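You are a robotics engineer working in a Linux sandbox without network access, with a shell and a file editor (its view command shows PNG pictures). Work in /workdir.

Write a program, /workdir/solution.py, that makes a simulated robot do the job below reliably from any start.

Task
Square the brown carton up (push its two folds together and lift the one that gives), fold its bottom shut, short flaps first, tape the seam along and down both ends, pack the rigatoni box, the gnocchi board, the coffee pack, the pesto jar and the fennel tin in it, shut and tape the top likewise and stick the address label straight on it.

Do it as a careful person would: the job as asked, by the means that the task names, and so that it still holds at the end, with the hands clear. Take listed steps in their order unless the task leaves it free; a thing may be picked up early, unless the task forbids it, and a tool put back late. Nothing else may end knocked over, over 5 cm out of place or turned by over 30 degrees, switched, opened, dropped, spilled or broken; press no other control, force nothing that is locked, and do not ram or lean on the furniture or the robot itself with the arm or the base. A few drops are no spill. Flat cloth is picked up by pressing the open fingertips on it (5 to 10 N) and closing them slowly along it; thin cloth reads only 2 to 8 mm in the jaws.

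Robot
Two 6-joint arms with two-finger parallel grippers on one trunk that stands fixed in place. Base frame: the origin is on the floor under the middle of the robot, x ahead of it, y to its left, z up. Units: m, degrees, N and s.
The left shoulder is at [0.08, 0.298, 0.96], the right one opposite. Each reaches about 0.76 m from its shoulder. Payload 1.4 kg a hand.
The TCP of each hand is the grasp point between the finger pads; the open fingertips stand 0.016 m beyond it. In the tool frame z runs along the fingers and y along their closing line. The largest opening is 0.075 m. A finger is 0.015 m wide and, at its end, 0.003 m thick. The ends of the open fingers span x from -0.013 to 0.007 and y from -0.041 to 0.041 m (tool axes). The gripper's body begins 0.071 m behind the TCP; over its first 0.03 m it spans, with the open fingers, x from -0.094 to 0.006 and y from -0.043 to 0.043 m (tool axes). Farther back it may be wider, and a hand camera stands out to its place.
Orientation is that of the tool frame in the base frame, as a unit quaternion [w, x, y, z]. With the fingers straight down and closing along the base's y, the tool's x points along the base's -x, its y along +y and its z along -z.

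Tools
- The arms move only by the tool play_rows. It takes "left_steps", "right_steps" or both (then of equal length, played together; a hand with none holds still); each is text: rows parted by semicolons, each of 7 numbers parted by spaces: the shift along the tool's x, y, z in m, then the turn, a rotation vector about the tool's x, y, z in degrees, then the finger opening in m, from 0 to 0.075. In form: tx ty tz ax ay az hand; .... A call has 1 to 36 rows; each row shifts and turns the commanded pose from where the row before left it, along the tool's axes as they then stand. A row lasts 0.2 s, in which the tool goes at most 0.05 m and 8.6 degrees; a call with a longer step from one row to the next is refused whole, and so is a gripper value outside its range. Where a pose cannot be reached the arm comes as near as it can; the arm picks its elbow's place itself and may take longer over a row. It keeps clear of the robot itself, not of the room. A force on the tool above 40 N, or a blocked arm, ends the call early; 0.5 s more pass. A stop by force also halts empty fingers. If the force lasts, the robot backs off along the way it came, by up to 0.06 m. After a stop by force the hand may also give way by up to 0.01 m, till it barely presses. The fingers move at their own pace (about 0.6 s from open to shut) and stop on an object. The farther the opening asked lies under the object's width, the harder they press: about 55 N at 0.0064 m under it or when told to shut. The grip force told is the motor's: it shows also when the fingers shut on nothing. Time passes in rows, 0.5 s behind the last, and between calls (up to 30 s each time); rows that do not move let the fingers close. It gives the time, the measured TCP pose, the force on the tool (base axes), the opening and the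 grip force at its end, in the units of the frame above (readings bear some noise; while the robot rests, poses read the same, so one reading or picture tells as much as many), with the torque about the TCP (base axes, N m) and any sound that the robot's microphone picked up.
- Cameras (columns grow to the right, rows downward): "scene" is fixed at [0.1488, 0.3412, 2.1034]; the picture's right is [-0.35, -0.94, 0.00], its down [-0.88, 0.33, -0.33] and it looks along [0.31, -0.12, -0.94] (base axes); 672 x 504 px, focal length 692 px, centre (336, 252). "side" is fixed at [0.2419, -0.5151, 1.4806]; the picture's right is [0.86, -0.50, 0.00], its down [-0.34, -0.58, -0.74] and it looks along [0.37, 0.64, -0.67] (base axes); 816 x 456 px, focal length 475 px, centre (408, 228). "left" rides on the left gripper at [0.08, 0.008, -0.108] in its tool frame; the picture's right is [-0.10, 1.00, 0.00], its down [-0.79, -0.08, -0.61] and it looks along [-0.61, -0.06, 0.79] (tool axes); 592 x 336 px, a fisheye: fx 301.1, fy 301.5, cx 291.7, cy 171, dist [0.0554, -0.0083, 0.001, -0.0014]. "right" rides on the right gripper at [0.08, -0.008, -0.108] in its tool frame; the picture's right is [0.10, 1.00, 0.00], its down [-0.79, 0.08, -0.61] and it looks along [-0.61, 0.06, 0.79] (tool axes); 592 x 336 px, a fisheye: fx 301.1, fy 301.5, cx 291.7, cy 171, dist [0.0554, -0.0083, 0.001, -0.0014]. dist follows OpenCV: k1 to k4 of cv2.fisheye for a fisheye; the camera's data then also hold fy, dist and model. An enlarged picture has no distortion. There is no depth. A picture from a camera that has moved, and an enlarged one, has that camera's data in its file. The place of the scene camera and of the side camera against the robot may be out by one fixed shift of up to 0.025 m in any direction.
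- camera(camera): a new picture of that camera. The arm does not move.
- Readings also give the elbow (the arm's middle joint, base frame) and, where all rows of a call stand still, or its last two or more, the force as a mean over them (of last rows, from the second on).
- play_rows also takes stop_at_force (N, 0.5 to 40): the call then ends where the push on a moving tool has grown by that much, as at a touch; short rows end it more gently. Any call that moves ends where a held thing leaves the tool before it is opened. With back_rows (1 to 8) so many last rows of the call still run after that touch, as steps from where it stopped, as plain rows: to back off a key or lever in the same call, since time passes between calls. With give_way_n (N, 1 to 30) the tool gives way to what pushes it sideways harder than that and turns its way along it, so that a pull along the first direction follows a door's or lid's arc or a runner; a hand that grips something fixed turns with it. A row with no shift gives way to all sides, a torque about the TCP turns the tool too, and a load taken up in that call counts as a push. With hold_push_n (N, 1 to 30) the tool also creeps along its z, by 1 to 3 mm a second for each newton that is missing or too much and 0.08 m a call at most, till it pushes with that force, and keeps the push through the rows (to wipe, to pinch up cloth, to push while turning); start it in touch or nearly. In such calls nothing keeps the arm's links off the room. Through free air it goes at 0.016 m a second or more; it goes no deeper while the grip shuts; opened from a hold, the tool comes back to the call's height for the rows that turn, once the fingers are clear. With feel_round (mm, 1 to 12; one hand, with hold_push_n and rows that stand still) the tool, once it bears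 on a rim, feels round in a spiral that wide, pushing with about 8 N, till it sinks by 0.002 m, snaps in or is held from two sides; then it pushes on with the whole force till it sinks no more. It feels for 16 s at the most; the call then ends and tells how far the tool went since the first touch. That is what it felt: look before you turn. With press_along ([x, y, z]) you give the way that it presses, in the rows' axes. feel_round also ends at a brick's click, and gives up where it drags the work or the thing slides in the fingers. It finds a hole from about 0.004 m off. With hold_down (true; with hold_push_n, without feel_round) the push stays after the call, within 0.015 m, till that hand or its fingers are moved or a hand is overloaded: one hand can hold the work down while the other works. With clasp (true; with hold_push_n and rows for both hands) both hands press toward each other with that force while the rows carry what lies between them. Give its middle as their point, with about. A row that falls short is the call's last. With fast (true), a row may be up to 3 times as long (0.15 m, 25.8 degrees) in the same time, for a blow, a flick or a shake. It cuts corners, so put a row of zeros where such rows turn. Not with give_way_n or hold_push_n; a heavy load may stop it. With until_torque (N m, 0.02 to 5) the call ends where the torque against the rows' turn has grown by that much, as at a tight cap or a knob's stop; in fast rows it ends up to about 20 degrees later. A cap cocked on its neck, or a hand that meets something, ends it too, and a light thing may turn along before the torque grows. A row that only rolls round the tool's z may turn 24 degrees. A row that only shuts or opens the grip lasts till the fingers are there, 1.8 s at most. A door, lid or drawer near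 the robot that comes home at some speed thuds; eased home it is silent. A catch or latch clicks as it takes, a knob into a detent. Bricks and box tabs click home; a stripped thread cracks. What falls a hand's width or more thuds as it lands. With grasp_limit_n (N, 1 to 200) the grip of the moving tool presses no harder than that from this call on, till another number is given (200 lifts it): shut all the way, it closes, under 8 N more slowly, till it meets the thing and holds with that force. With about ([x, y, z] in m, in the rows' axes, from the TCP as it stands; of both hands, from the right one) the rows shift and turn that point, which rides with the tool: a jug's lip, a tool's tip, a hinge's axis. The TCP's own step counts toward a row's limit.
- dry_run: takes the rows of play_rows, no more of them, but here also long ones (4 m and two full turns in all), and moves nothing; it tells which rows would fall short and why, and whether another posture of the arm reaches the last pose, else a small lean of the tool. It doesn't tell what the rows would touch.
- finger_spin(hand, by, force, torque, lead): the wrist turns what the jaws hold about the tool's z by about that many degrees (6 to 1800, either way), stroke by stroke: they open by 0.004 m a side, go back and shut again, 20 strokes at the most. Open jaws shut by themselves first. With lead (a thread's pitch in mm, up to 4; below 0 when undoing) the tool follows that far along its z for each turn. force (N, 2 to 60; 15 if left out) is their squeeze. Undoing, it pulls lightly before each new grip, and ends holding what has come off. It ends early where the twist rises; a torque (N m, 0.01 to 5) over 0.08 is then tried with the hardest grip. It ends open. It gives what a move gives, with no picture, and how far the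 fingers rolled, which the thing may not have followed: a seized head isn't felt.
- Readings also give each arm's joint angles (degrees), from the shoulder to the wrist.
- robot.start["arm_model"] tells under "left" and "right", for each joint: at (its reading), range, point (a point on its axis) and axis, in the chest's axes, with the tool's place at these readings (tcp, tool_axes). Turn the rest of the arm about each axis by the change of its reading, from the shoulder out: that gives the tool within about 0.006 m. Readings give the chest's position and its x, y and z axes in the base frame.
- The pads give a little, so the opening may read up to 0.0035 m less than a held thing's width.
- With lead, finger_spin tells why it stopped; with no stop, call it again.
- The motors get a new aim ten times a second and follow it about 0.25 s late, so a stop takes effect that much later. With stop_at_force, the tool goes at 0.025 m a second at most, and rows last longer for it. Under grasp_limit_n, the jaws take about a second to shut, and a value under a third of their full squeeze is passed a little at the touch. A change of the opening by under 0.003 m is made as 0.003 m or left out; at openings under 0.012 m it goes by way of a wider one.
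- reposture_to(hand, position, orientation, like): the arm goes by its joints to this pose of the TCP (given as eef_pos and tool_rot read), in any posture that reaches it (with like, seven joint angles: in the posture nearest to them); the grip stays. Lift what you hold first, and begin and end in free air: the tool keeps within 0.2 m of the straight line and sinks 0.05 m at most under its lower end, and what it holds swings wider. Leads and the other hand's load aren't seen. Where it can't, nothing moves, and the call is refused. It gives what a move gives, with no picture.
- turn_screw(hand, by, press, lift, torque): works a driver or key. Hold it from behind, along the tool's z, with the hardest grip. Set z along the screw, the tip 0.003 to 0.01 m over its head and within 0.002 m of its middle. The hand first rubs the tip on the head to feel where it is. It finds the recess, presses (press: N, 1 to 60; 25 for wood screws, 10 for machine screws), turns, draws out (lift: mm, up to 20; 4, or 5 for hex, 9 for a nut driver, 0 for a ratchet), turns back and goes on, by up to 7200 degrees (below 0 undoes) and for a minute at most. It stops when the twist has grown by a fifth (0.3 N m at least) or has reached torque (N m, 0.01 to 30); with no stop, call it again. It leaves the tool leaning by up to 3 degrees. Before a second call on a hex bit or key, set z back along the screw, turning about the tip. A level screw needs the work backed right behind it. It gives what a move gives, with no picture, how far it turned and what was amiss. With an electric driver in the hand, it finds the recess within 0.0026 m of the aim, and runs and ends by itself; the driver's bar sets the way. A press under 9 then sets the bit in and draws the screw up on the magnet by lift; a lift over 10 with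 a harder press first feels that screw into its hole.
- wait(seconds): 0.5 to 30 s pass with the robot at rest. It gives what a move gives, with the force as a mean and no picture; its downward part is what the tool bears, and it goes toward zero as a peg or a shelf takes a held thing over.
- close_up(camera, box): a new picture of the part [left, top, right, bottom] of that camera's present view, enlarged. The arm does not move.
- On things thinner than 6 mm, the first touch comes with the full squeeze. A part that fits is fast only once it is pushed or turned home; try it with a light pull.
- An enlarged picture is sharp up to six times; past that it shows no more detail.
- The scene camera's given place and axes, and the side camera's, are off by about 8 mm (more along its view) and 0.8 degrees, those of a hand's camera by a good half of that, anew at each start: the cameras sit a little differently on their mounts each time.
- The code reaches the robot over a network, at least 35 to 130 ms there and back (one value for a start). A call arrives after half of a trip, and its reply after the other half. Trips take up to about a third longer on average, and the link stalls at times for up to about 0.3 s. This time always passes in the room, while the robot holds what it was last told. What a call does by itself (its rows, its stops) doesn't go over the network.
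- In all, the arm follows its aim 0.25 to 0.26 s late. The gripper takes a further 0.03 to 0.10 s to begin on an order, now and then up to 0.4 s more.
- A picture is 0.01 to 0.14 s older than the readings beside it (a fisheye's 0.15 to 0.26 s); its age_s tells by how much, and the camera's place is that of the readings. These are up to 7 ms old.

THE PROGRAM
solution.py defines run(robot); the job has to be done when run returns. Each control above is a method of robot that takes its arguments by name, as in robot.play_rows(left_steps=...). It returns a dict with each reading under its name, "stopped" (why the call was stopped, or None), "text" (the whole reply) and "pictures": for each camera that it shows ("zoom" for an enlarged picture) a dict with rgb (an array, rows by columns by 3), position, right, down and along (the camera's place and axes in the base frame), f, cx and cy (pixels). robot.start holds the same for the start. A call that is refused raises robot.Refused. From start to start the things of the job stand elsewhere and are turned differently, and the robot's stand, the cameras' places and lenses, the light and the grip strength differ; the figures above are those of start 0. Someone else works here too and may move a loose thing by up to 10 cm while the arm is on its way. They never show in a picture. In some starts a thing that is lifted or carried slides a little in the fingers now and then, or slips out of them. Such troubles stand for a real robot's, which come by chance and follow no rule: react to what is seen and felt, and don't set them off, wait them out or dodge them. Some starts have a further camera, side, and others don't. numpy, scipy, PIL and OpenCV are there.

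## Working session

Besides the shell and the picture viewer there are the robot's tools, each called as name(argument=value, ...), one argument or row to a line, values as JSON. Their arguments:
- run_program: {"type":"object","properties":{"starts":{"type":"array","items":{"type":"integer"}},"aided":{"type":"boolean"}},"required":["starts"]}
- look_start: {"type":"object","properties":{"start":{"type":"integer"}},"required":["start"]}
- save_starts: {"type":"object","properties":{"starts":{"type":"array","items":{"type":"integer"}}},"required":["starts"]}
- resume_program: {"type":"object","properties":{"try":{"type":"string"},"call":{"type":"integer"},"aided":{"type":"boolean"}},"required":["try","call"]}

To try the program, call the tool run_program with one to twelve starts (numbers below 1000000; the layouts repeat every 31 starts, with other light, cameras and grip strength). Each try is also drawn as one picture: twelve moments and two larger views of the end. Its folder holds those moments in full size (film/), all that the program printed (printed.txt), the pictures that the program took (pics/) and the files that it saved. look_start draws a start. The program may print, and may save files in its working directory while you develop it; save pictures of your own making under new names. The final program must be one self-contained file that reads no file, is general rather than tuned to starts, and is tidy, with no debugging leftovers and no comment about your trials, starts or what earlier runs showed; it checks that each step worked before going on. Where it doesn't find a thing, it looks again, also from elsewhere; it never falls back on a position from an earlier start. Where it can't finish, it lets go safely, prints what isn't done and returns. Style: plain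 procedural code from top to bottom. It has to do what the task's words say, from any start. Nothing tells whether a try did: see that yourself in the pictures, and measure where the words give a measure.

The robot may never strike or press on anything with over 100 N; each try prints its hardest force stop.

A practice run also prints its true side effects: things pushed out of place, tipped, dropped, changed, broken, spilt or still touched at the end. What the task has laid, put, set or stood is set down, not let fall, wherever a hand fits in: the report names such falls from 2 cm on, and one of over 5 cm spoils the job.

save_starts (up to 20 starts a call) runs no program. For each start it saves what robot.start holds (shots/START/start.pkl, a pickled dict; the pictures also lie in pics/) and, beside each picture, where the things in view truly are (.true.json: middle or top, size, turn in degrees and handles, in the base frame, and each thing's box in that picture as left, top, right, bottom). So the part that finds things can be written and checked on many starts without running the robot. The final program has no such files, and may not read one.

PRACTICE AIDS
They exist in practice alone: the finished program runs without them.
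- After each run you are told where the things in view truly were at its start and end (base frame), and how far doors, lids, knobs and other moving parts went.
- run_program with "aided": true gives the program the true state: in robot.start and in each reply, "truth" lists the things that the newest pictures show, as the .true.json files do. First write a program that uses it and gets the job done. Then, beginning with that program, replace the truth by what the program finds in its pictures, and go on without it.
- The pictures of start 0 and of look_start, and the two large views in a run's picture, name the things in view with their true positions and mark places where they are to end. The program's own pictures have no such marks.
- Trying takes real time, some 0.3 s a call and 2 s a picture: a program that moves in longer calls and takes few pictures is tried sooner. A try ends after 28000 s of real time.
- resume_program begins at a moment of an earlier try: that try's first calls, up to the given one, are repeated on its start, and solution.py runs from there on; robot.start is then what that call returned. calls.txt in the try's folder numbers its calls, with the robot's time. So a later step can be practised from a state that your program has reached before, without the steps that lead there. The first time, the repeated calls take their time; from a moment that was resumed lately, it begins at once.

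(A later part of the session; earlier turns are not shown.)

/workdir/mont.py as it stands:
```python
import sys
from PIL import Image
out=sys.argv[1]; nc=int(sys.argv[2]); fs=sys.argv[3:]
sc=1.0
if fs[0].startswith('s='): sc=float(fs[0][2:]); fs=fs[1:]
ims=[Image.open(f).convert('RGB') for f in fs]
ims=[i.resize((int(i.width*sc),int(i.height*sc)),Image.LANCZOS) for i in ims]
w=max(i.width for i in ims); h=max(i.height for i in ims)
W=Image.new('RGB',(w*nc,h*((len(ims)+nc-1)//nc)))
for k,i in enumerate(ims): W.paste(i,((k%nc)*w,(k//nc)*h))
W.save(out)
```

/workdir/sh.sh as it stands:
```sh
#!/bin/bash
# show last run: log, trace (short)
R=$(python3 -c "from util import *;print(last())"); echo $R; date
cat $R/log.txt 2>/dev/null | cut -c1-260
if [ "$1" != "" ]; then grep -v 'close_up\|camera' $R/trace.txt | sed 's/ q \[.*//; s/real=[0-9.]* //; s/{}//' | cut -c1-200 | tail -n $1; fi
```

```bash
cd /workdir; ./sh.sh 22; R=runs/030_start9; python3 mont.py v/m.png 2 $R/s?.png
```

```text
/workdir/runs/030_start9
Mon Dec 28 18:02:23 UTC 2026
b1 bbf=-1.4 btf=0.0 bw=92.1 fbf=-1.4 ftf=0.1 lbf=136.3 ltf=0.0 lw=87.9 rbf=142.2 rtf=-0.0 rw=87.9 {'centre': [0.335, -0.041, 0.881], 'yaw': -86.0, 'tilt': 90}
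c1 bbf=-1.4 btf=0.0 bw=92.2 fbf=-1.4 ftf=0.1 lbf=81.0 ltf=0.0 lw=87.8 rbf=86.8 rtf=-0.0 rw=87.8 {'centre': [0.335, -0.041, 0.881], 'yaw': -86.0, 'tilt': 90}
c1b bbf=-1.4 btf=0.0 bw=92.2 fbf=-1.4 ftf=0.1 lbf=81.0 ltf=0.0 lw=87.8 rbf=86.8 rtf=-0.0 rw=87.8 {'centre': [0.335, -0.041, 0.881], 'yaw': -86.0, 'tilt': 90}
b160 bbf=-1.4 btf=0.0 bw=92.2 fbf=-1.4 ftf=0.1 lbf=146.7 ltf=0.0 lw=87.8 rbf=153.6 rtf=-0.0 rw=87.8 {'centre': [0.335, -0.041, 0.881], 'yaw': -86.0, 'tilt': 90}
[ 4.73 -5.63  2.04] [2.23 3.31 2.26]
c160 bbf=-1.4 btf=0.0 bw=92.2 fbf=-1.4 ftf=0.1 lbf=85.1 ltf=0.0 lw=87.8 rbf=90.4 rtf=-0.0 rw=87.8 {'centre': [0.335, -0.041, 0.881], 'yaw': -86.0, 'tilt': 90}
MARK c160 call 56 t 118.6
b175 bbf=-1.4 btf=0.0 bw=92.2 fbf=-1.4 ftf=0.1 lbf=138.0 ltf=0.0 lw=87.8 rbf=144.9 rtf=-0.0 rw=87.8 {'centre': [0.335, -0.041, 0.881], 'yaw': -86.0, 'tilt': 90}
[-6.2  3.6  1. ] [-1.5  0.3  2.6]
c175 bbf=-1.4 btf=0.0 bw=91.6 fbf=-1.4 ftf=0.1 lbf=87.9 ltf=0.0 lw=88.4 rbf=92.0 rtf=-0.0 rw=88.4 {'centre': [0.335, -0.043, 0.881], 'yaw': -85.0, 'tilt': 90}
MARK c175 call 60 t 124.9
46 play_rows t=77.9 
    l cmd [0.4156 0.0539 0.9092] err [ 0.9 -6.9  5.5] rot [-2.  -0.7 -0.4] F [ 0.9 -0.7  3.3] M [0.06, 0.04, -0.04] w 0.0599
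    r cmd [ 0.4284 -0.1299  0.9092] err [-1.7  5.   1.4] rot [ 1.9 -0.2 -0.5] F [-1.5  0.   2.3] M [-0.04, 0.14, -0.09] w 0.0603
48 wait t=98.8 {'seconds': 20}
49 play_rows t=101.1 
    l cmd [0.4146 0.0675 0.9852] err [-1.  -0.7  0.5] rot [-0.   0.1 -0.1] F [ 1.7 -1.  -1.6] M [-0.02, -0.01, 0.03] w 0.0599
    r cmd [ 0.4294 -0.1435  0.9852] err [-1.4 -1.7 -1.6] rot [-0.5 -0.1 -0. ] F [-2.1  0.4 -3.1] M [-0.04, -0.03, 0.01] w 0.0603
51 wait t=112.0 {'seconds': 10}
53 play_rows t=115.8 
    l cmd [0.4149 0.064  0.9027] err [ 1.2 -9.9  3.3] rot [-2.9 -0.8 -0.6] F [ 4.73 -5.63  2.04] M [-0.02, -0.03, -0.01] w 0.0599
    r cmd [ 0.4291 -0.14    0.9027] err [-2.2  7.  -0.3] rot [ 2.5  0.  -0.3] F [2.23 3.31 2.26] M [0.05, 0.06, -0.06] w 0.0603
    !! None ['the left forearm leant on something, up to 5 N']
55 play_rows t=118.6 
    l cmd [0.4146 0.0675 0.9852] err [-4.  -1.1  0.1] rot [-0.3 -0.3  0.1] F [ 1.1 -0.6 -2.6] M [0.01, -0.05, 0.0] w 0.0599
    r cmd [ 0.4294 -0.1435  0.9852] err [-2.7 -1.8 -1.3] rot [-0.1 -0.2 -0.1] F [4.5 1.6 0.8] M [-0.06, -0.02, -0.03] w 0.0603
57 play_rows t=121.7 
    l cmd [0.414  0.0763 0.8991] err [  1.4 -27.7  13.9] rot [-3.1 -1.1 -0.7] F [-6.2  3.6  1. ] M [-0.04, 0.03, 0.03] w 0.0599
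    r cmd [ 0.43   -0.1523  0.8991] err [-3.6 25.6 10.7] rot [ 4.6 -0.  -0.1] F [-1.5  0.3  2.6] M [-0.03, 0.04, -0.09] w 0.0603
    !! None ['right hand out of reach, approached as far as the arm can: row 11 (row 11: the arm would meet the other arm; short by 0.004 m and 2.0 degrees)']
59 play_rows t=124.9 
    l cmd [0.4153 0.0573 0.9761] err [-1.2  6.2 -4. ] rot [2.6 0.9 0.6] F [ 1.7  0.5 -1.4] M [0.01, -0.01, 0.05] w 0.0599
    r cmd [ 0.4287 -0.1333  0.9761] err [ 0.3 -3.1 -1.9] rot [-2.3 -0.1 -0. ] F [7.5 0.9 1. ] M [-0.05, 0.07, 0.0] w 0.0603
```

View /workdir/v/m.png

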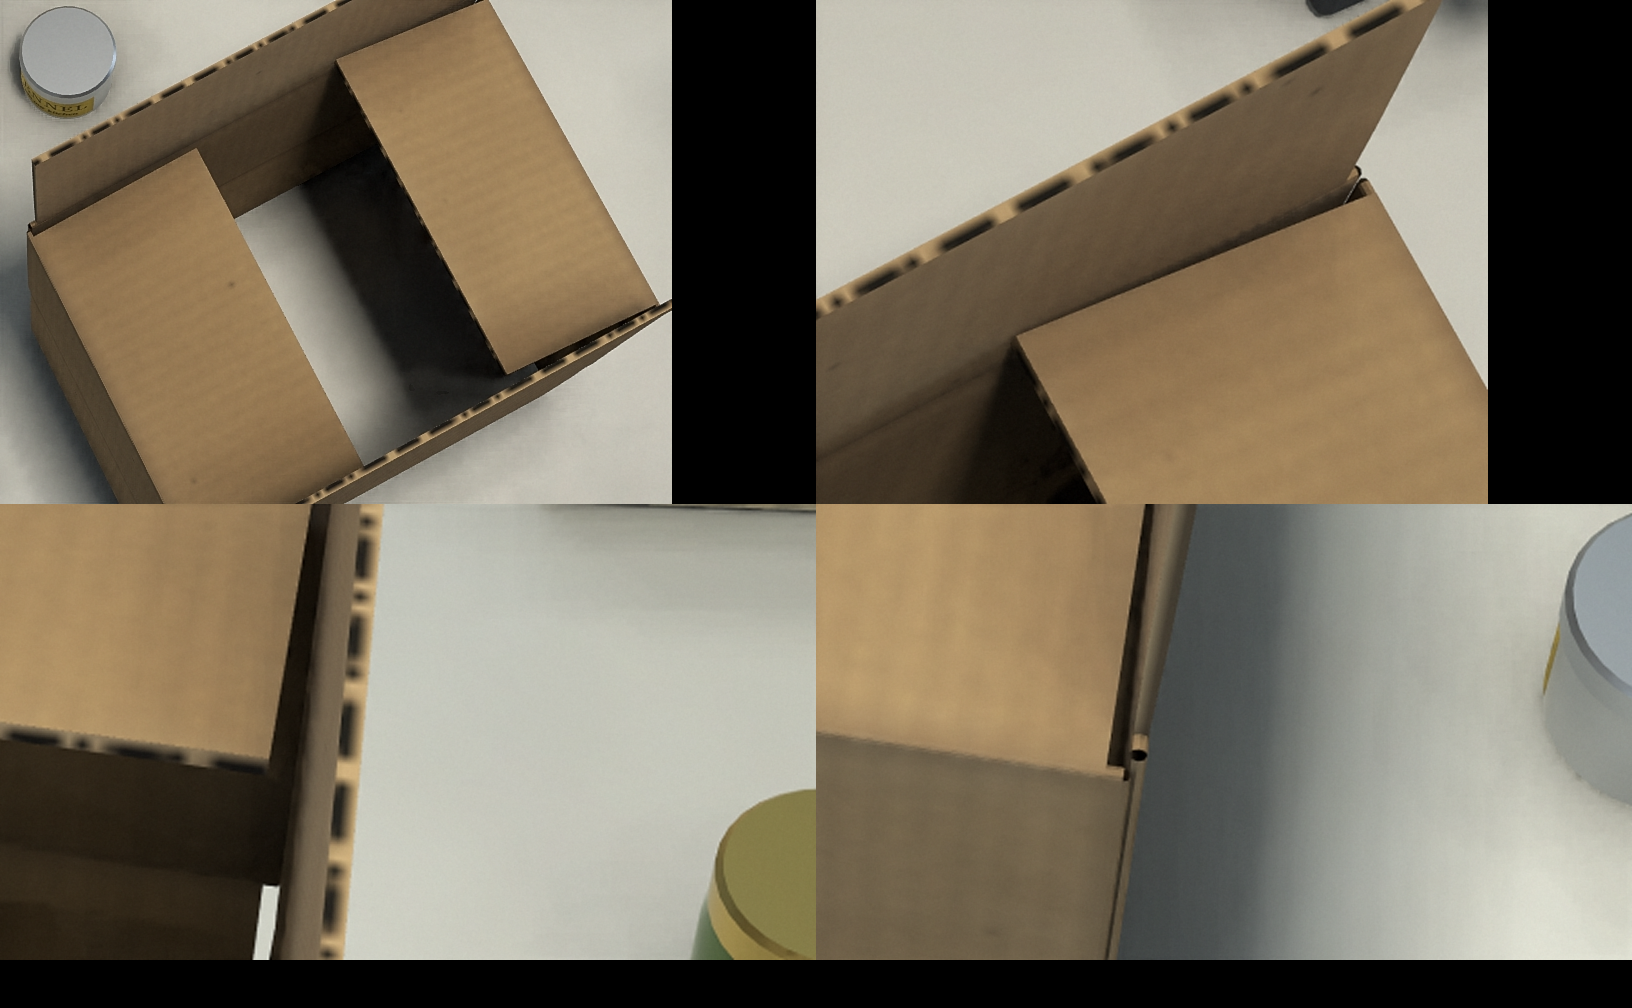

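```bash
cd /workdir; ls; cat kin.py; cat mot.py
```

```text
build.py
cal.pkl
cal.py
dev.py
e1.py
e10.py
e11.py
e12.py
e13.py
e14.py
e15.py
e2.py
e3.py
e4.py
e5.py
e6.py
e7.py
e8.py
e8b.py
e8c.py
e9.py
gen.py
kin.py
lay.py
mont.py
mot.py
parts.txt
pics
runs
sh.sh
shots
solution.py
start0
t.py
tab.py
util.py
v
x.py
from collections import namedtuple

import numpy as np
from scipy.spatial.transform import Rotation as Rot

TABLE = 0.74
SIDE = {"left": 1.0, "right": -1.0}
LIMITS = np.array([[-148, 173], [-88, 118], [2, 175], [-88, 88], [2, 178], [-118, 118]], float)
DOWN = np.diag([-1.0, 1.0, -1.0])
WRIST_TO_TCP = np.array([0.044, 0.0, 0.1664])
X, Y, Z = np.eye(3)


def vec(*a):
    return np.array(a, float)


def unit(v):
    v = np.asarray(v, float)
    return v / (np.linalg.norm(v) + 1e-12)


def rx(a):
    c, s = np.cos(np.radians(a)), np.sin(np.radians(a))
    return np.array([[1, 0, 0], [0, c, -s], [0, s, c]])


def ry(a):
    c, s = np.cos(np.radians(a)), np.sin(np.radians(a))
    return np.array([[c, 0, s], [0, 1, 0], [-s, 0, c]])


def rz(a):
    c, s = np.cos(np.radians(a)), np.sin(np.radians(a))
    return np.array([[c, -s, 0], [s, c, 0], [0, 0, 1]])


def turn(v):
    return Rot.from_rotvec(np.radians(v)).as_matrix()


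def turn_of(R):
    return np.degrees(Rot.from_matrix(R).as_rotvec())


def wrap(a):
    return (a + 180.0) % 360.0 - 180.0


def arm_points(hand, q):
    """Shoulder, elbow, wrist pitch joint, wrist middle, TCP and tool axes for six joint angles."""
    s = SIDE[hand]
    A = rz(-s * q[0])
    shoulder = vec(0.06, 0.3 * s, 0.96) + A @ vec(0.02, 0, 0)
    elbow = shoulder + A @ ry(q[1]) @ vec(0, 0, 0.264)
    pitch = elbow + A @ ry(q[1] + q[2]) @ vec(-0.06, 0, 0.245)
    wrist = pitch + A @ ry(q[1] + q[2] + q[3]) @ vec(0, 0, 0.074)
    R = A @ ry(q[1] + q[2] + q[3] - 180) @ rx(s * (q[4] - 90)) @ DOWN @ rz(-s * q[5])
    return shoulder, elbow, pitch, wrist, wrist + R @ WRIST_TO_TCP, R


def solve_arm(hand, p, R):
    """Joint angles for a TCP pose and the smallest margin to a limit in degrees (below 0: out of reach)."""
    s = SIDE[hand]
    w = p - R @ WRIST_TO_TCP - vec(0.06, 0.3 * s, 0.96)
    az = np.degrees(np.arctan2(w[1], w[0]))
    M = rz(-az) @ R
    z = M[:, 2]
    yaw = np.degrees(np.arcsin(np.clip(z[1], -1, 1)))
    phi = wrap(np.degrees(np.arctan2(-z[0], -z[2])) + 45) - 45
    N = (ry(phi) @ rx(yaw) @ DOWN).T @ M
    roll = np.degrees(np.arctan2(N[1, 0], N[0, 0]))
    r = np.hypot(w[0], w[1]) - 0.02 + 0.074 * np.sin(np.radians(phi))
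    h = w[2] + 0.074 * np.cos(np.radians(phi))
    a, b, d = 0.264, 0.25224, np.hypot(r, h)
    c = (d * d - a * a - b * b) / (2 * a * b)
    bend = np.arccos(np.clip(c, -1, 1))
    q2 = np.degrees(np.arctan2(r, h) - np.arctan2(b * np.sin(bend), a + b * np.cos(bend)))
    q3 = np.degrees(bend) + 13.76
    q = vec(-s * az, q2, q3, phi + 180 - q2 - q3, 90 + s * yaw, -s * roll)
    margin = min((q - LIMITS[:, 0]).min(), (LIMITS[:, 1] - q).min(), (a + b - d) * 1000)
    return q, margin


STIFFNESS = vec(380, 430, 230, 23, 13, 11)
TIP = vec(-0.003, 0.0, 0.016)
ZERO = np.zeros(3)
Way = namedtuple("Way", "p R grip push", defaults=(None, ZERO))


class State:
    """What the program knows: the robot, its last reply and the commanded poses."""


S = State()


def read_pose(hand):
    w = S.last[hand + "_tool_rot"]
    return vec(*S.last[hand + "_eef_pos"]), Rot.from_quat([w[1], w[2], w[3], w[0]]).as_matrix()


def offset_pose(hand, p, R, offsets):
    """The pose that the tool has when the joints stand so many degrees further."""
    q = solve_arm(hand, p, R)[0]
    p0, R0 = arm_points(hand, q)[4:]
    p1, R1 = arm_points(hand, q + offsets)[4:]
    return p + p1 - p0, R1 @ R0.T @ R


def pose(hand):
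    return offset_pose(hand, *read_pose(hand), S.offsets[hand])


def tip_at(hand):
    p, R = pose(hand)
    return p + R @ TIP


def force(hand):
    return vec(*S.last.get(hand + "_mean force", S.last[hand + "_ft_force"]))


def width(hand):
    return S.last[hand + "_grip_width"]


def call(tool, **args):
    reply = getattr(S.robot, tool)(**args)
    if "left_eef_pos" in reply:
        S.last = reply
    return reply


def begin(robot):
    S.robot, S.last = robot, robot.start
    S.offsets = {h: np.zeros(6) for h in SIDE}
    S.load = {h: (0.0, ZERO) for h in SIDE}
    S.point = {h: TIP for h in SIDE}
    S.sent = {h: read_pose(h) for h in SIDE}
    S.cmd = {h: Way(*pose(h), 0.075) for h in SIDE}


def tool(azimuth, tilt=0.0, roll=0.0):
    """Tool axes: fingers down, leant by tilt so that they point along the azimuth, rolled about themselves."""
    return rz(azimuth) @ ry(-tilt) @ DOWN @ rz(roll)


def tip(p, R, grip=None, push=ZERO):
    """The waypoint that puts the middle between the fingertips at p."""
    return Way(p - R @ TIP, R, grip, push)


def blend(a, b, t):
    return Way(a.p + t * (b.p - a.p), a.R @ turn(t * turn_of(a.R.T @ b.R)), b.grip, a.push + t * (b.push - a.push))


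def command(hand, way):
    """The pose to ask for, so that the soft joints come to rest at the waypoint under its push and the load."""
    bend = np.zeros(6)
    weight, centre = S.load[hand]
    if weight or way.push.any():
        q = solve_arm(hand, way.p, way.R)[0]
        near = [arm_points(hand, q + d)[4:] for d in np.vstack([np.zeros(6), 0.1 * np.eye(6)])]
        work = np.array([(p + R @ S.point[hand]) @ way.push + (p + R @ centre)[2] * weight for p, R in near])
        bend = np.degrees((work[1:] - work[0]) / np.radians(0.1) / STIFFNESS)
    return offset_pose(hand, way.p, way.R, bend - S.offsets[hand])


def play(paths, step=0.03, swing=7.0, rest=0, **options):
    """Takes each hand through its list of waypoints; the lists run in step. Tells whether it got through."""
    rows = {h: [] for h in paths}
    at = {h: S.cmd[h] for h in paths}
    sent = {h: S.sent[h] for h in paths}
    for k in range(max(len(w) for w in paths.values())):
        goal, n = {}, 1
        for h, ways in paths.items():
            g = Way(*ways[min(k, len(ways) - 1)])
            goal[h] = g._replace(grip=at[h].grip) if g.grip is None else g
            (p0, R0), sent[h] = sent[h], command(h, g)
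            n = max(n, np.linalg.norm(sent[h][0] - p0) / step, np.linalg.norm(turn_of(R0.T @ sent[h][1])) / swing)
        n = int(np.ceil(n - 1e-6))
        for h in paths:
            rows[h] += [blend(at[h], goal[h], (i + 1) / n) for i in range(n)]
        at = goal
    for h in rows:
        rows[h] += [rows[h][-1]] * rest
    for k in range(0, len(rows[h]), 36):
        for h in rows:
            text = []
            for way in rows[h][k:k + 36]:
                (p0, R0), (p1, R1) = S.sent[h], command(h, way)
                shift, spin = R0.T @ (p1 - p0), turn_of(R0.T @ R1)
                part = 1 / max(1.0, np.linalg.norm(shift) / 0.049, np.linalg.norm(spin) / 8.5)
                text.append("%.5f %.5f %.5f %.3f %.3f %.3f %.4f" % (*(part * shift), *(part * spin), way.grip))
                S.sent[h], S.cmd[h] = (p0 + R0 @ (part * shift), R0 @ turn(part * spin)), way
            options[h + "_steps"] = ";".join(text)
        reply = call("play_rows", **options)
        if reply["stopped"] or "out of reach" in reply["text"]:
            for h in rows:
                S.sent[h], S.cmd[h] = read_pose(h), Way(*pose(h), S.cmd[h].grip)
            return False
    return True


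def move(hand, p=None, R=None, grip=None, push=ZERO, **options):
    now = S.cmd[hand]
    return play({hand: [Way(now.p if p is None else p, now.R if R is None else R, grip, push)]}, **options)


def swing_path(hand, start, goal, n=6):
    """Waypoints along which all joints turn evenly, and the TCP goes straight."""
    q0, q1 = solve_arm(hand, *start[:2])[0], solve_arm(hand, *goal[:2])[0]
    goal = Way(*goal)
    return [Way(*arm_points(hand, q0 + (q1 - q0) * k / n)[4:], goal.grip) for k in range(1, n)] + [goal]


def project(pic, P):
    c = (np.asarray(P, float) - pic["position"]) @ np.array([pic["right"], pic["down"], pic["along"]]).T
    if pic.get("model") == "fisheye":
        r = np.hypot(c[..., 0], c[..., 1]) + 1e-9
        t = np.arctan2(r, c[..., 2])
        k = t * (1 + sum(d * t ** (2 * i + 2) for i, d in enumerate(pic["dist"]))) / r
    else:
        k = 1 / c[..., 2]
    return np.stack([pic["cx"] + pic["f"] * k * c[..., 0], pic["cy"] + pic.get("fy", pic["f"]) * k * c[..., 1]], -1)
```

```bash
cd /workdir; cat dev.py; cat x.py; cat build.py; cat sh.sh; cat e14.py; cat e15.py
```

```text
import time, pickle, base64, zlib
from PIL import Image
np.set_printoptions(precision=4, suppress=True, linewidth=200)
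NC=[0]
def log(*a):
    with open('log.txt','a') as f: print(*a,file=f)
_call=call
def call(tool,**args):
    t=time.time()
    r=_call(tool,**args); NC[0]+=1
    with open('trace.txt','a') as f:
        s='%d %s t=%s real=%.1f '%(NC[0],tool,S.last['time_s'],time.time()-t)+str({k:v for k,v in args.items() if not k.endswith('_steps')})
        for h in SIDE:
            if h+'_steps' in args:
                p,R=pose(h); s+='\n    %s cmd %s err %s rot %s F %s M %s w %.4f q %s'%(h[0],S.cmd[h][0],((p-S.cmd[h][0])*1000).round(1),turn_of(R@S.cmd[h][1].T).round(1),force(h),S.last[h+'_moment'],width(h),S.last[h+'_joint angles'])
        extra=[l for l in r['text'].split('\n') if not l.startswith(('left_','right_','chest','time_s','right joints allow','left joints allow','stops so far'))]
        if tool not in('camera','close_up') and (extra or r['stopped']): s+='\n    !! %s %s'%(r['stopped'],extra)
        print(s,file=f)
    if 'truth' in r: TRUTH.update({t['name']:t for t in r['truth']})
    return r
def plain(v):
    if isinstance(v,tuple) and hasattr(v,'_fields'): return ('NT',type(v).__name__,tuple(v))
    if isinstance(v,dict): return {k:plain(x) for k,x in v.items()}
    return v
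def unplain(v):
    if isinstance(v,tuple) and len(v)==3 and isinstance(v[0],str) and v[0]=='NT': return globals()[v[1]](*v[2])
    if isinstance(v,dict): return {k:unplain(x) for k,x in v.items()}
    return v
def snapshot():
    if not PICS0: PICS0.update({k:dict(v,rgb=np.zeros(v['rgb'].shape[:2]+(0,),np.uint8)) for k,v in S.robot.start['pictures'].items() if k in('scene','side')})
    d={k:plain(v) for k,v in S.__dict__.items() if k not in('robot','last')}
    return NC[0],d,PICS0,TRUTH
_play=play
def play(*a,**k):
    r=_play(*a,**k)
    with open('states.pkl','ab') as f: pickle.dump(snapshot(),f)
    return r
TRUTH={}
def save(pic,name):
    Image.fromarray(np.ascontiguousarray(pic['rgb'])).save(name+'.png')
    pickle.dump({k:v for k,v in pic.items() if k!='rgb'},open(name+'.pkl','wb'))
def shot(name,cam,P=None,half=0.2):
    snapshot(); full=PICS0.get(cam)
    if P is None:
        p=call('camera',camera=cam)['pictures'][cam]
    else:
        if cam in SIDE: full=call('camera',camera=cam)['pictures'][cam]
        u,v=project(full,P); r=half*full['f']/np.linalg.norm(P-full['position']); H,W=full['rgb'].shape[:2]
        p=call('close_up',camera=cam,box=[int(max(0,u-r)),int(max(0,v-r*H/W)),int(min(W,u+r)),int(min(H,v+r*H/W))])['pictures']['zoom']
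    save(p,name); return p
PICS0={}
def mark(name):
    pickle.dump(snapshot(),open('mark_%s.pkl'%name,'wb')); log('MARK',name,'call',NC[0],'t',S.last['time_s'])
def restore(robot):
    n,d,p,t=pickle.loads(zlib.decompress(base64.b64decode(RESUME)))
    NC[0]=n; S.__dict__.update(unplain(d)); PICS0.update(p); TRUTH.update(t); S.robot=robot
    S.last=robot.start
    if 'left_eef_pos' not in S.last: call('wait',seconds=0.5)
def angles(tag=''):
    log(tag,' '.join('%s=%.1f'%(''.join(w[0] for w in n.split()[2:]),t['now']) for n,t in sorted(TRUTH.items()) if 'now' in t), {k:TRUTH['brown carton'].get(k) for k in('centre','yaw','tilt')} if 'brown carton' in TRUTH else '')
def cal9():
    S.offsets={'left':vec(-0.2,0.3,0.1,0.35,0.75,-1.2),'right':vec(0,0.4,0.0,0.4,0.7,-1.2)}
def look(n,c=vec(0.41,-0.05,0.88),half=0.40):
    shot(n,'side',c,half); angles(n)
def sin(a): return np.sin(np.radians(a))
def cos(a): return np.cos(np.radians(a))
def ramp(a,xs,ys): return float(np.interp(a,xs,ys))
def hands(c,pitch,F,half,f=0,be=30):
    return {h:tip(c+F@vec(0,s*half,0),F@ry(-pitch)@rx(-s*be)@DOWN,0,-s*f*F@Y) for h,s in SIDE.items()}
def both(seq): return {h:[w[h] for w in seq] for h in SIDE}
I=np.eye(3)
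def gun():
    g=TRUTH.get('red tape gun',{}); log('gun',{k:g.get(k) for k in('centre','yaw','tilt')},'w',width('right'),'F',force('right'),'M',S.last['right_moment'],'FL',force('left'),[k for k in TRUTH if 'tape' in k])
GP=vec(-0.2,0.036,-0.003); GR=tool(180,-20)
Gt=GR.T; Ot=-GR.T@GP
def at(o,az,al,push=ZERO,lean=0):
    m=rz(az)@X; f=-(cos(al)*m+sin(al)*Z); u=rz(az)@Y
    Rg=turn(lean*m)@np.array([f,np.cross(u,f),u]).T; Rt=Rg@Gt.T
    return Way(o-Rt@Ot,Rt,None,push)
def roller():
    p,Rt=pose('right'); return p+Rt@Ot
import sys,base64,zlib,pickle,os,glob
# usage: build.py exp.py [run markname|call]
parts=open('parts.txt').read().split()
s=''.join(open(f).read() for f in parts)+open('dev.py').read()
if len(sys.argv)>2:
    d=glob.glob('runs/%03d_*'%int(sys.argv[2].split('_')[0]))
    d=[x for x in d if '_' not in sys.argv[2] or x.endswith('start'+sys.argv[2].split('_')[1])][0]
    if sys.argv[3].isdigit():
        f=open(d+'/states.pkl','rb'); st=None
        while True:
            try: x=pickle.load(f)
            except EOFError: break
            if x[0]<=int(sys.argv[3]): st=x
        b=pickle.dumps(st)
    else: b=open(d+'/mark_%s.pkl'%sys.argv[3],'rb').read()
    s+='RESUME=%r\n'%base64.b64encode(zlib.compress(b)).decode(); print('resume',d,'at call',pickle.loads(b)[0])
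s+=open('x.py').read()+open(sys.argv[1]).read()
compile(s,'solution.py','exec'); open('solution.py','w').write(s)
#!/bin/bash
# show last run: log, trace (short)
R=$(python3 -c "from util import *;print(last())"); echo $R; date
cat $R/log.txt 2>/dev/null | cut -c1-260
if [ "$1" != "" ]; then grep -v 'close_up\|camera' $R/trace.txt | sed 's/ q \[.*//; s/real=[0-9.]* //; s/{}//' | cut -c1-200 | tail -n $1; fi
def run(robot):
    restore(robot); S.point={'left':TIP,'right':TIP}
    F=rz(4); c=vec(0.422,-0.038,0.9365)
    def long(a,off=0.0):
        r=ramp(a,[45,90],[0.06,0.052])
        return {h:tip(c+F@vec(-s*(0.0865-r*sin(a)+(0.006+off)*cos(a)),s*0.015,r*cos(a)+0.004*sin(a)),F@ry(-15*(s<0))@tool(-90*s,45),0) for h,s in SIDE.items()}
    a=long(0,0.02)
    play(both([{h:w._replace(p=w.p+F@vec(0,SIDE[h]*0.15,0.02)) for h,w in a.items()},a]),rest=1); look('a0')
    play(both([long(a) for a in range(0,91,15)]),step=0.012,rest=2); look('a1'); log(force('left'),force('right'))
    b=long(90)
    play(both([long(60),long(35),{h:w._replace(p=w.p+F@vec(0,SIDE[h]*0.1,0.08)) for h,w in long(35).items()}]),rest=1); look('a2')
    mark('long')
    roll=vec(0.589,-0.493,0.769)+rz(10)@vec(-0.106,0.06,0)
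    def G(yaw,toolyaw,up=0,grip=None): return Way(roll+rz(yaw)@(GP-vec(-0.106,0.06,0))+up*Z,rz(toolyaw)@GR,grip)
    hold=tip(c+F@vec(0,0.085,0.09),F@tool(-90,35),0.075)
    play({'right':swing_path('right',S.cmd['right'],G(10,25,0.2,0.07))+[G(10,25,0.05),G(10,25)],'left':[hold]},rest=1)
    look('g0',vec(0.4,-0.45,0.8),0.25); gun()
    play({'right':[G(20,28,0,0.05),G(30,30,0,0.035),G(30,30,0,0.0)]},step=0.008,rest=4)
    look('g1',vec(0.4,-0.45,0.8),0.25); gun()
    S.load['right']=(4.5,Ot+Gt@vec(-0.12,0.045,0)); S.point['right']=Ot
    play({'right':[G(30,30,0.05)]},step=0.012)
    play({'right':[G(30,30,0.22)]})
    look('g2',vec(0.4,-0.45,0.9),0.3); gun(); mark('held')
    o=c+F@vec(0,-0.175,-0.04)
    play({'right':swing_path('right',S.cmd['right'],at(o+F@vec(0,-0.08,0.05),94,100))+[at(o,94,100)],'left':[hold]*5+[tip(c+F@vec(0,0.085,0.004),F@tool(-90,35))]+[tip(c+F@vec(0,0.085,0.002),F@tool(-90,35),None,-8*Z)]},step=0.02,swing=5,rest=2)
    look('h0'); gun(); shot('h0s','scene',c,0.3); mark('ready')
def run(robot):
    restore(robot)
    F=rz(4); c=vec(0.422,-0.038,0.933)
    def short(a,r=0.05,off=0.0):
        tl=ramp(a,[60,120,150],[32,20,5])
        return {h:tip(c+F@vec(0,s*(0.1215-r*sin(a)+(0.007+off)*cos(a)),r*cos(a)+(0.003+off)*sin(a)),F@tool(-90*s,tl),0.06) for h,s in SIDE.items()}
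    home={h:[S.cmd[h]._replace(p=S.cmd[h].p+vec(-0.1,s*0.25,0.0))] for h,s in SIDE.items()}
    play(home)
    shot('s0','scene',c,0.16); shot('s1','scene',c+F@vec(0.085,-0.08,0),0.07); shot('s2','side',c+F@vec(0.085,0.08,0),0.07); shot('s3','side',c+F@vec(0.085,-0.1,0.0),0.07)
    play(both([short(0,0.05,0.03)]+[short(a) for a in range(45,146,20)]),step=0.02,rest=1); look('b1')
    call('wait',seconds=20)
    play(both([short(a) for a in range(140,39,-20)]),step=0.025,rest=1); look('c1')
    call('wait',seconds=10); look('c1b')
    for top in (160,175):
        play(both([short(a) for a in range(60,top+1,10)]+[short(top)]),step=0.012,rest=1); look('b%d'%top)
        log(force('left'),force('right'))
        play(both([short(a) for a in range(top,39,-20)]),step=0.025,rest=1); look('c%d'%top); mark('c%d'%top)
```

```bash
cd /workdir; sed -i 's/F=rz(4); c=vec(0.422,-0.038,0.9365)/F=rz(5); c=vec(0.422,-0.038,0.9365)/' e14.py; python3 build.py e14.py 30 c175
```

```text
resume runs/030_start9 at call 60
```

resume_program(
  try="030_start9",
  call=60,
  aided=true,
)

```text
start 9: the program ran to its end; ended at 164 s after 18 calls; force stops 0; side effects: pp carton left bottom is still touched; pp carton front bottom is still touched; pp gun is still touched; picture: runs/031_start9/film.png
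truly, at the start (base frame, m): brown carton middle [0.41, -0.045, 0.742], turned -90.0 degrees; rigatoni box middle [0.591, 0.324, 0.761], turned 10.0 degrees; brown carton inside top [0.36, -0.045, 0.828], turned -90.0 degrees; gnocchi board middle [0.455, 0.44, 0.748], turned 12.0 degrees; coffee pack middle [0.386, 0.341, 0.76], turned -20.0 degrees; pesto jar middle [0.605, 0.144, 0.766], turned 67.0 degrees; fennel tin middle [0.623, 0.008, 0.76], turned -145.0 degrees; address label middle [0.635, -0.3, 0.815], turned -90.0 degrees; red tape gun middle [0.439, -0.466, 0.769], turned 10.0 degrees; brown carton right bottom flap middle [0.315, -0.25, 0.745], turned to -0.0 degrees (shut 90.0, open 0.0); brown carton back bottom flap middle [0.311, -0.215, 0.752], turned to 0.0 degrees (shut 90.0, open 0.0); brown carton left bottom flap middle [0.315, -0.01, 0.749], turned to 0.0 degrees (shut 90.0, open 0.0); brown carton right wall middle [0.41, -0.25, 0.745], turned to 2.0 degrees (shut 90.0, open 0.0); brown carton left wall middle [0.41, -0.01, 0.749], turned to 2.0 degrees (shut 90.0, open 0.0); brown carton back wall middle [0.41, -0.215, 0.752], turned to 178.0 degrees (shut 90.0, open 0.0); brown carton front bottom flap middle [0.311, -0.045, 0.742], turned to 0.0 degrees (shut 90.0, open 0.0)
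truly, at the end (base frame, m): brown carton middle [0.356, -0.019, 0.881], turned -103.0 degrees; rigatoni box middle [0.591, 0.324, 0.761], turned 10.0 degrees; brown carton inside top [0.44, -0.039, 0.931], turned -103.0 degrees; gnocchi board middle [0.455, 0.44, 0.748], turned 12.0 degrees; coffee pack middle [0.386, 0.341, 0.76], turned -20.0 degrees; pesto jar middle [0.605, 0.144, 0.766], turned 67.0 degrees; fennel tin middle [0.623, 0.008, 0.76], turned -145.0 degrees; address label middle [0.635, -0.3, 0.815], turned -90.0 degrees; brown carton left bottom flap middle [0.456, 0.035, 0.933], turned to 90.4 degrees (shut 90.0, open 0.0); red tape gun middle [0.45, -0.286, 1.035], turned 109.0 degrees; brown carton left wall middle [0.467, 0.077, 0.881], turned to 87.7 degrees (shut 90.0, open 0.0); brown carton front bottom flap middle [0.363, -0.021, 0.98], turned to 10.5 degrees (shut 90.0, open 0.0); brown carton back bottom flap middle [0.505, -0.061, 0.976], turned to 24.9 degrees (shut 90.0, open 0.0); brown carton left top flap middle [0.467, 0.077, 0.787], turned to 0.0 degrees (shut 90.0, open 0.0); brown carton right bottom flap middle [0.423, -0.119, 0.932], turned to 91.6 degrees (shut 90.0, open 0.0); brown carton back wall middle [0.523, -0.065, 0.881], turned to 92.3 degrees (shut 90.0, open 0.0)
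truly, parts that move: brown carton right bottom flap turns from 90 (shut) to 0 (open) degrees: -0 at the start, -0 to 153.6 on the way, 91.6 at the end; brown carton back bottom flap turns from 90 (shut) to 0 (open) degrees: 0 at the start, -1.4 to 52.7 on the way, 24.9 at the end; brown carton left bottom flap turns from 90 (shut) to 0 (open) degrees: 0 at the start, 0 to 146.7 on the way, 90.4 at the end; brown carton right wall turns from 90 (shut) to 0 (open) degrees: 2 at the start, 2 to 92.1 on the way, 87.7 at the end; brown carton left wall turns from 90 (shut) to 0 (open) degrees: 2 at the start, 2 to 92.1 on the way, 87.7 at the end; brown carton back wall turns from 90 (shut) to 0 (open) degrees: 178 at the start, 87.9 to 178 on the way, 92.3 at the end; brown carton front bottom flap turns from 90 (shut) to 0 (open) degrees: 0 at the start, -1.4 to 22.6 on the way, 10.5 at the end; brown carton left top flap turns from 90 (shut) to 0 (open) degrees: 0 at the start, 0 to 0 on the way, 0 at the end
```

```bash
cd /workdir; ./sh.sh 30; R=runs/031_start9; python3 mont.py v/m.png 3 s=0.7 $R/a0.png $R/a1.png $R/a2.png $R/g2.png $R/h0.png $R/h0s.png
```

```text
/workdir/runs/031_start9
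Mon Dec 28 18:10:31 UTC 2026
a0 bbf=-0.4 btf=0.0 bw=91.6 fbf=-1.4 ftf=0.7 lbf=87.8 ltf=0.0 lw=88.4 rbf=91.9 rtf=-0.0 rw=88.4 {'centre': [0.335, -0.043, 0.881], 'yaw': -85.0, 'tilt': 90}
a1 bbf=52.7 btf=0.0 bw=87.9 fbf=22.6 ftf=-11.5 lbf=88.9 ltf=0.0 lw=92.1 rbf=91.9 rtf=-0.0 rw=92.1 {'centre': [0.357, -0.039, 0.88], 'yaw': -93.0, 'tilt': 90}
[-6.09  5.26 24.62] [ 3.71 -0.95  8.39]
a2 bbf=25.0 btf=0.0 bw=92.3 fbf=9.0 ftf=-11.5 lbf=88.0 ltf=0.0 lw=87.7 rbf=91.6 rtf=-0.0 rw=87.7 {'centre': [0.347, -0.02, 0.881], 'yaw': -102.0, 'tilt': 90}
MARK long call 66 t 134.8
g0 bbf=25.0 btf=0.0 bw=92.3 fbf=9.0 ftf=-11.5 lbf=88.0 ltf=0.0 lw=87.7 rbf=91.6 rtf=-0.0 rw=87.7 {'centre': [0.348, -0.019, 0.881], 'yaw': -102.0, 'tilt': 90}
gun {'centre': [0.439, -0.466, 0.769], 'yaw': 10.0, 'tilt': 0} w 0.0699 F [0.1 0.6 2.2] M [0.01, -0.02, 0.0] FL [-3.1  1.6 -2. ] ['red tape gun']
g1 bbf=25.0 btf=0.0 bw=92.3 fbf=9.0 ftf=-11.5 lbf=88.0 ltf=0.0 lw=87.7 rbf=91.6 rtf=-0.0 rw=87.7 {'centre': [0.348, -0.019, 0.881], 'yaw': -102.0, 'tilt': 90}
gun {'centre': [0.446, -0.483, 0.769], 'yaw': 31.0, 'tilt': 1} w 0.0218 F [-1.37  1.93  2.42] M [0.0, 0.14, 0.04] FL [-2.32  0.97 -1.23] ['red tape gun']
g2 bbf=25.0 btf=0.0 bw=92.3 fbf=9.0 ftf=-11.5 lbf=88.0 ltf=0.0 lw=87.7 rbf=91.6 rtf=-0.0 rw=87.7 {'centre': [0.348, -0.019, 0.881], 'yaw': -102.0, 'tilt': 90}
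gun {'centre': [0.441, -0.479, 0.986], 'yaw': 31.0, 'tilt': 1} w 0.0218 F [-0.7  0.8 -7.1] M [-0.25, 0.15, -0.01] FL [-2.1  0.8 -0.5] ['red tape gun']
MARK held call 74 t 152.9
h0 bbf=24.9 btf=0.0 bw=92.3 fbf=10.5 ftf=-11.5 lbf=90.4 ltf=0.0 lw=87.7 rbf=91.6 rtf=-0.0 rw=87.7 {'centre': [0.356, -0.019, 0.881], 'yaw': -103.0, 'tilt': 90}
gun {'centre': [0.45, -0.286, 1.035], 'yaw': 109.0, 'tilt': 88} w 0.0218 F [ 3.83 -0.41 -1.77] M [0.04, 0.11, 0.05] FL [-2.89  4.95 13.72] ['red tape gun']
MARK ready call 78 t 163.3
61 play_rows t=128.1 
    l cmd [ 0.3074 -0.0195  1.0057] err [-2.6  2.9 -6. ] rot [2.2 0.7 0.1] F [-3.1  3.2 -1.9] M [0.0, 0.05, -0.04] w 0.0000
    r cmd [ 0.5342 -0.0567  1.0054] err [-0.5 -0.9 -0.1] rot [-1.7 -0.3  0.6] F [1.9 0.8 2.3] M [-0.04, 0.07, 0.02] w 0.0000
63 play_rows t=132.2 
    l cmd [ 0.3852 -0.0127  0.9497] err [-18.7  -0.7  11.7] rot [-1.4  3.8 -2.2] F [-6.09  5.26 24.62] M [1.26, -0.01, -0.4] w 0.0000
    r cmd [ 0.4565 -0.0635  0.9494] err [33.5  4.3 22.4] rot [  0.4 -10.5   0.4] F [ 3.71 -0.95  8.39] M [-0.02, -0.07, -0.08] w 0.0000
65 play_rows t=134.8 
    l cmd [0.354  0.085  1.0771] err [ 0.4  2.  -2.9] rot [2.3 1.  0.7] F [ 0.8 -0.7 -2.1] M [-0.01, 0.01, 0.06] w 0.0000
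    r cmd [ 0.4876 -0.1612  1.0768] err [0.1 0.1 2.1] rot [-2.2 -0.   0.1] F [-5.5  0.4 -4.1] M [-0.06, -0.06, -0.02] w 0.0000
67 play_rows t=143.0 
    l cmd [0.4136 0.0583 1.0379] err [-1.1  3.5 -2.2] rot [1.7 0.9 0.5] F [-3.1  2.8 -1.1] M [-0.05, 0.01, 0.03] w 0.0751
    r cmd [ 0.3899 -0.4831  0.9697] err [ 2.6 -2.  10.5] rot [-1.5 -0.   0.5] F [ 3.1 -2.9  2.5] M [-0.03, 0.05, 0.05] w 0.0699
68 play_rows t=145.4 
    l cmd [0.4136 0.0583 1.0379] err [-1.2  3.5 -2.2] rot [1.7 1.1 0.4] F [-3.1  1.6 -2. ] M [-0.04, -0.01, 0.05] w 0.0751
    r cmd [ 0.3858 -0.4923  0.766 ] err [ 1.9 -8.3 12.1] rot [-1.5 -0.   0.5] F [0.1 0.6 2.2] M [0.01, -0.02, 0.0] w 0.0699
70 play_rows t=149.1 
    r cmd [ 0.4048 -0.5201  0.766 ] err [ 2.8 -8.5 14.1] rot [-1.7 -0.1  0.2] F [-1.37  1.93  2.42] M [0.0, 0.14, 0.04] w 0.0218
72 play_rows t=151.1 
    r cmd [ 0.4048 -0.5201  0.816 ] err [ 1.3 -6.3 12.1] rot [-1.4 -0.2  0.2] F [ 0.5  1.1 -6.1] M [-0.25, 0.18, -0.04] w 0.0218
73 play_rows t=152.9 
    r cmd [ 0.4048 -0.5201  0.986 ] err [ 2.3 -1.  12.4] rot [-1.4 -0.3  0.4] F [-0.7  0.8 -7.1] M [-0.25, 0.15, -0.01] w 0.0218
75 play_rows t=161.1 
    l cmd [0.4136 0.0583 0.9519] err [-6.9  7.   2. ] rot [1.1 1.7 0.3] F [-1.8  1.8 10.3] M [-0.01, 0.37, -0.03] w 0.0751
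    r cmd [ 0.4521 -0.3618  1.1372] err [-2.7  3.7  1.9] rot [-0.8  2.   0.1] F [ 3.7 -1.3 -1. ] M [0.07, 0.09, -0.03] w 0.0218
76 play_rows t=163.3 
    l cmd [0.4136 0.0583 0.9499] err [-6.9 10.3 -0.3] rot [2.5 1.9 0.7] F [-2.89  4.95 13.72] M [-0.07, 0.25, -0.16] w 0.0751
    r cmd [ 0.4451 -0.2821  1.0872] err [-4.1  2.6 -0.7] rot [-1.5  1.8  0.7] F [ 3.83 -0.41 -1.77] M [0.04, 0.11, 0.05] w 0.0218
```

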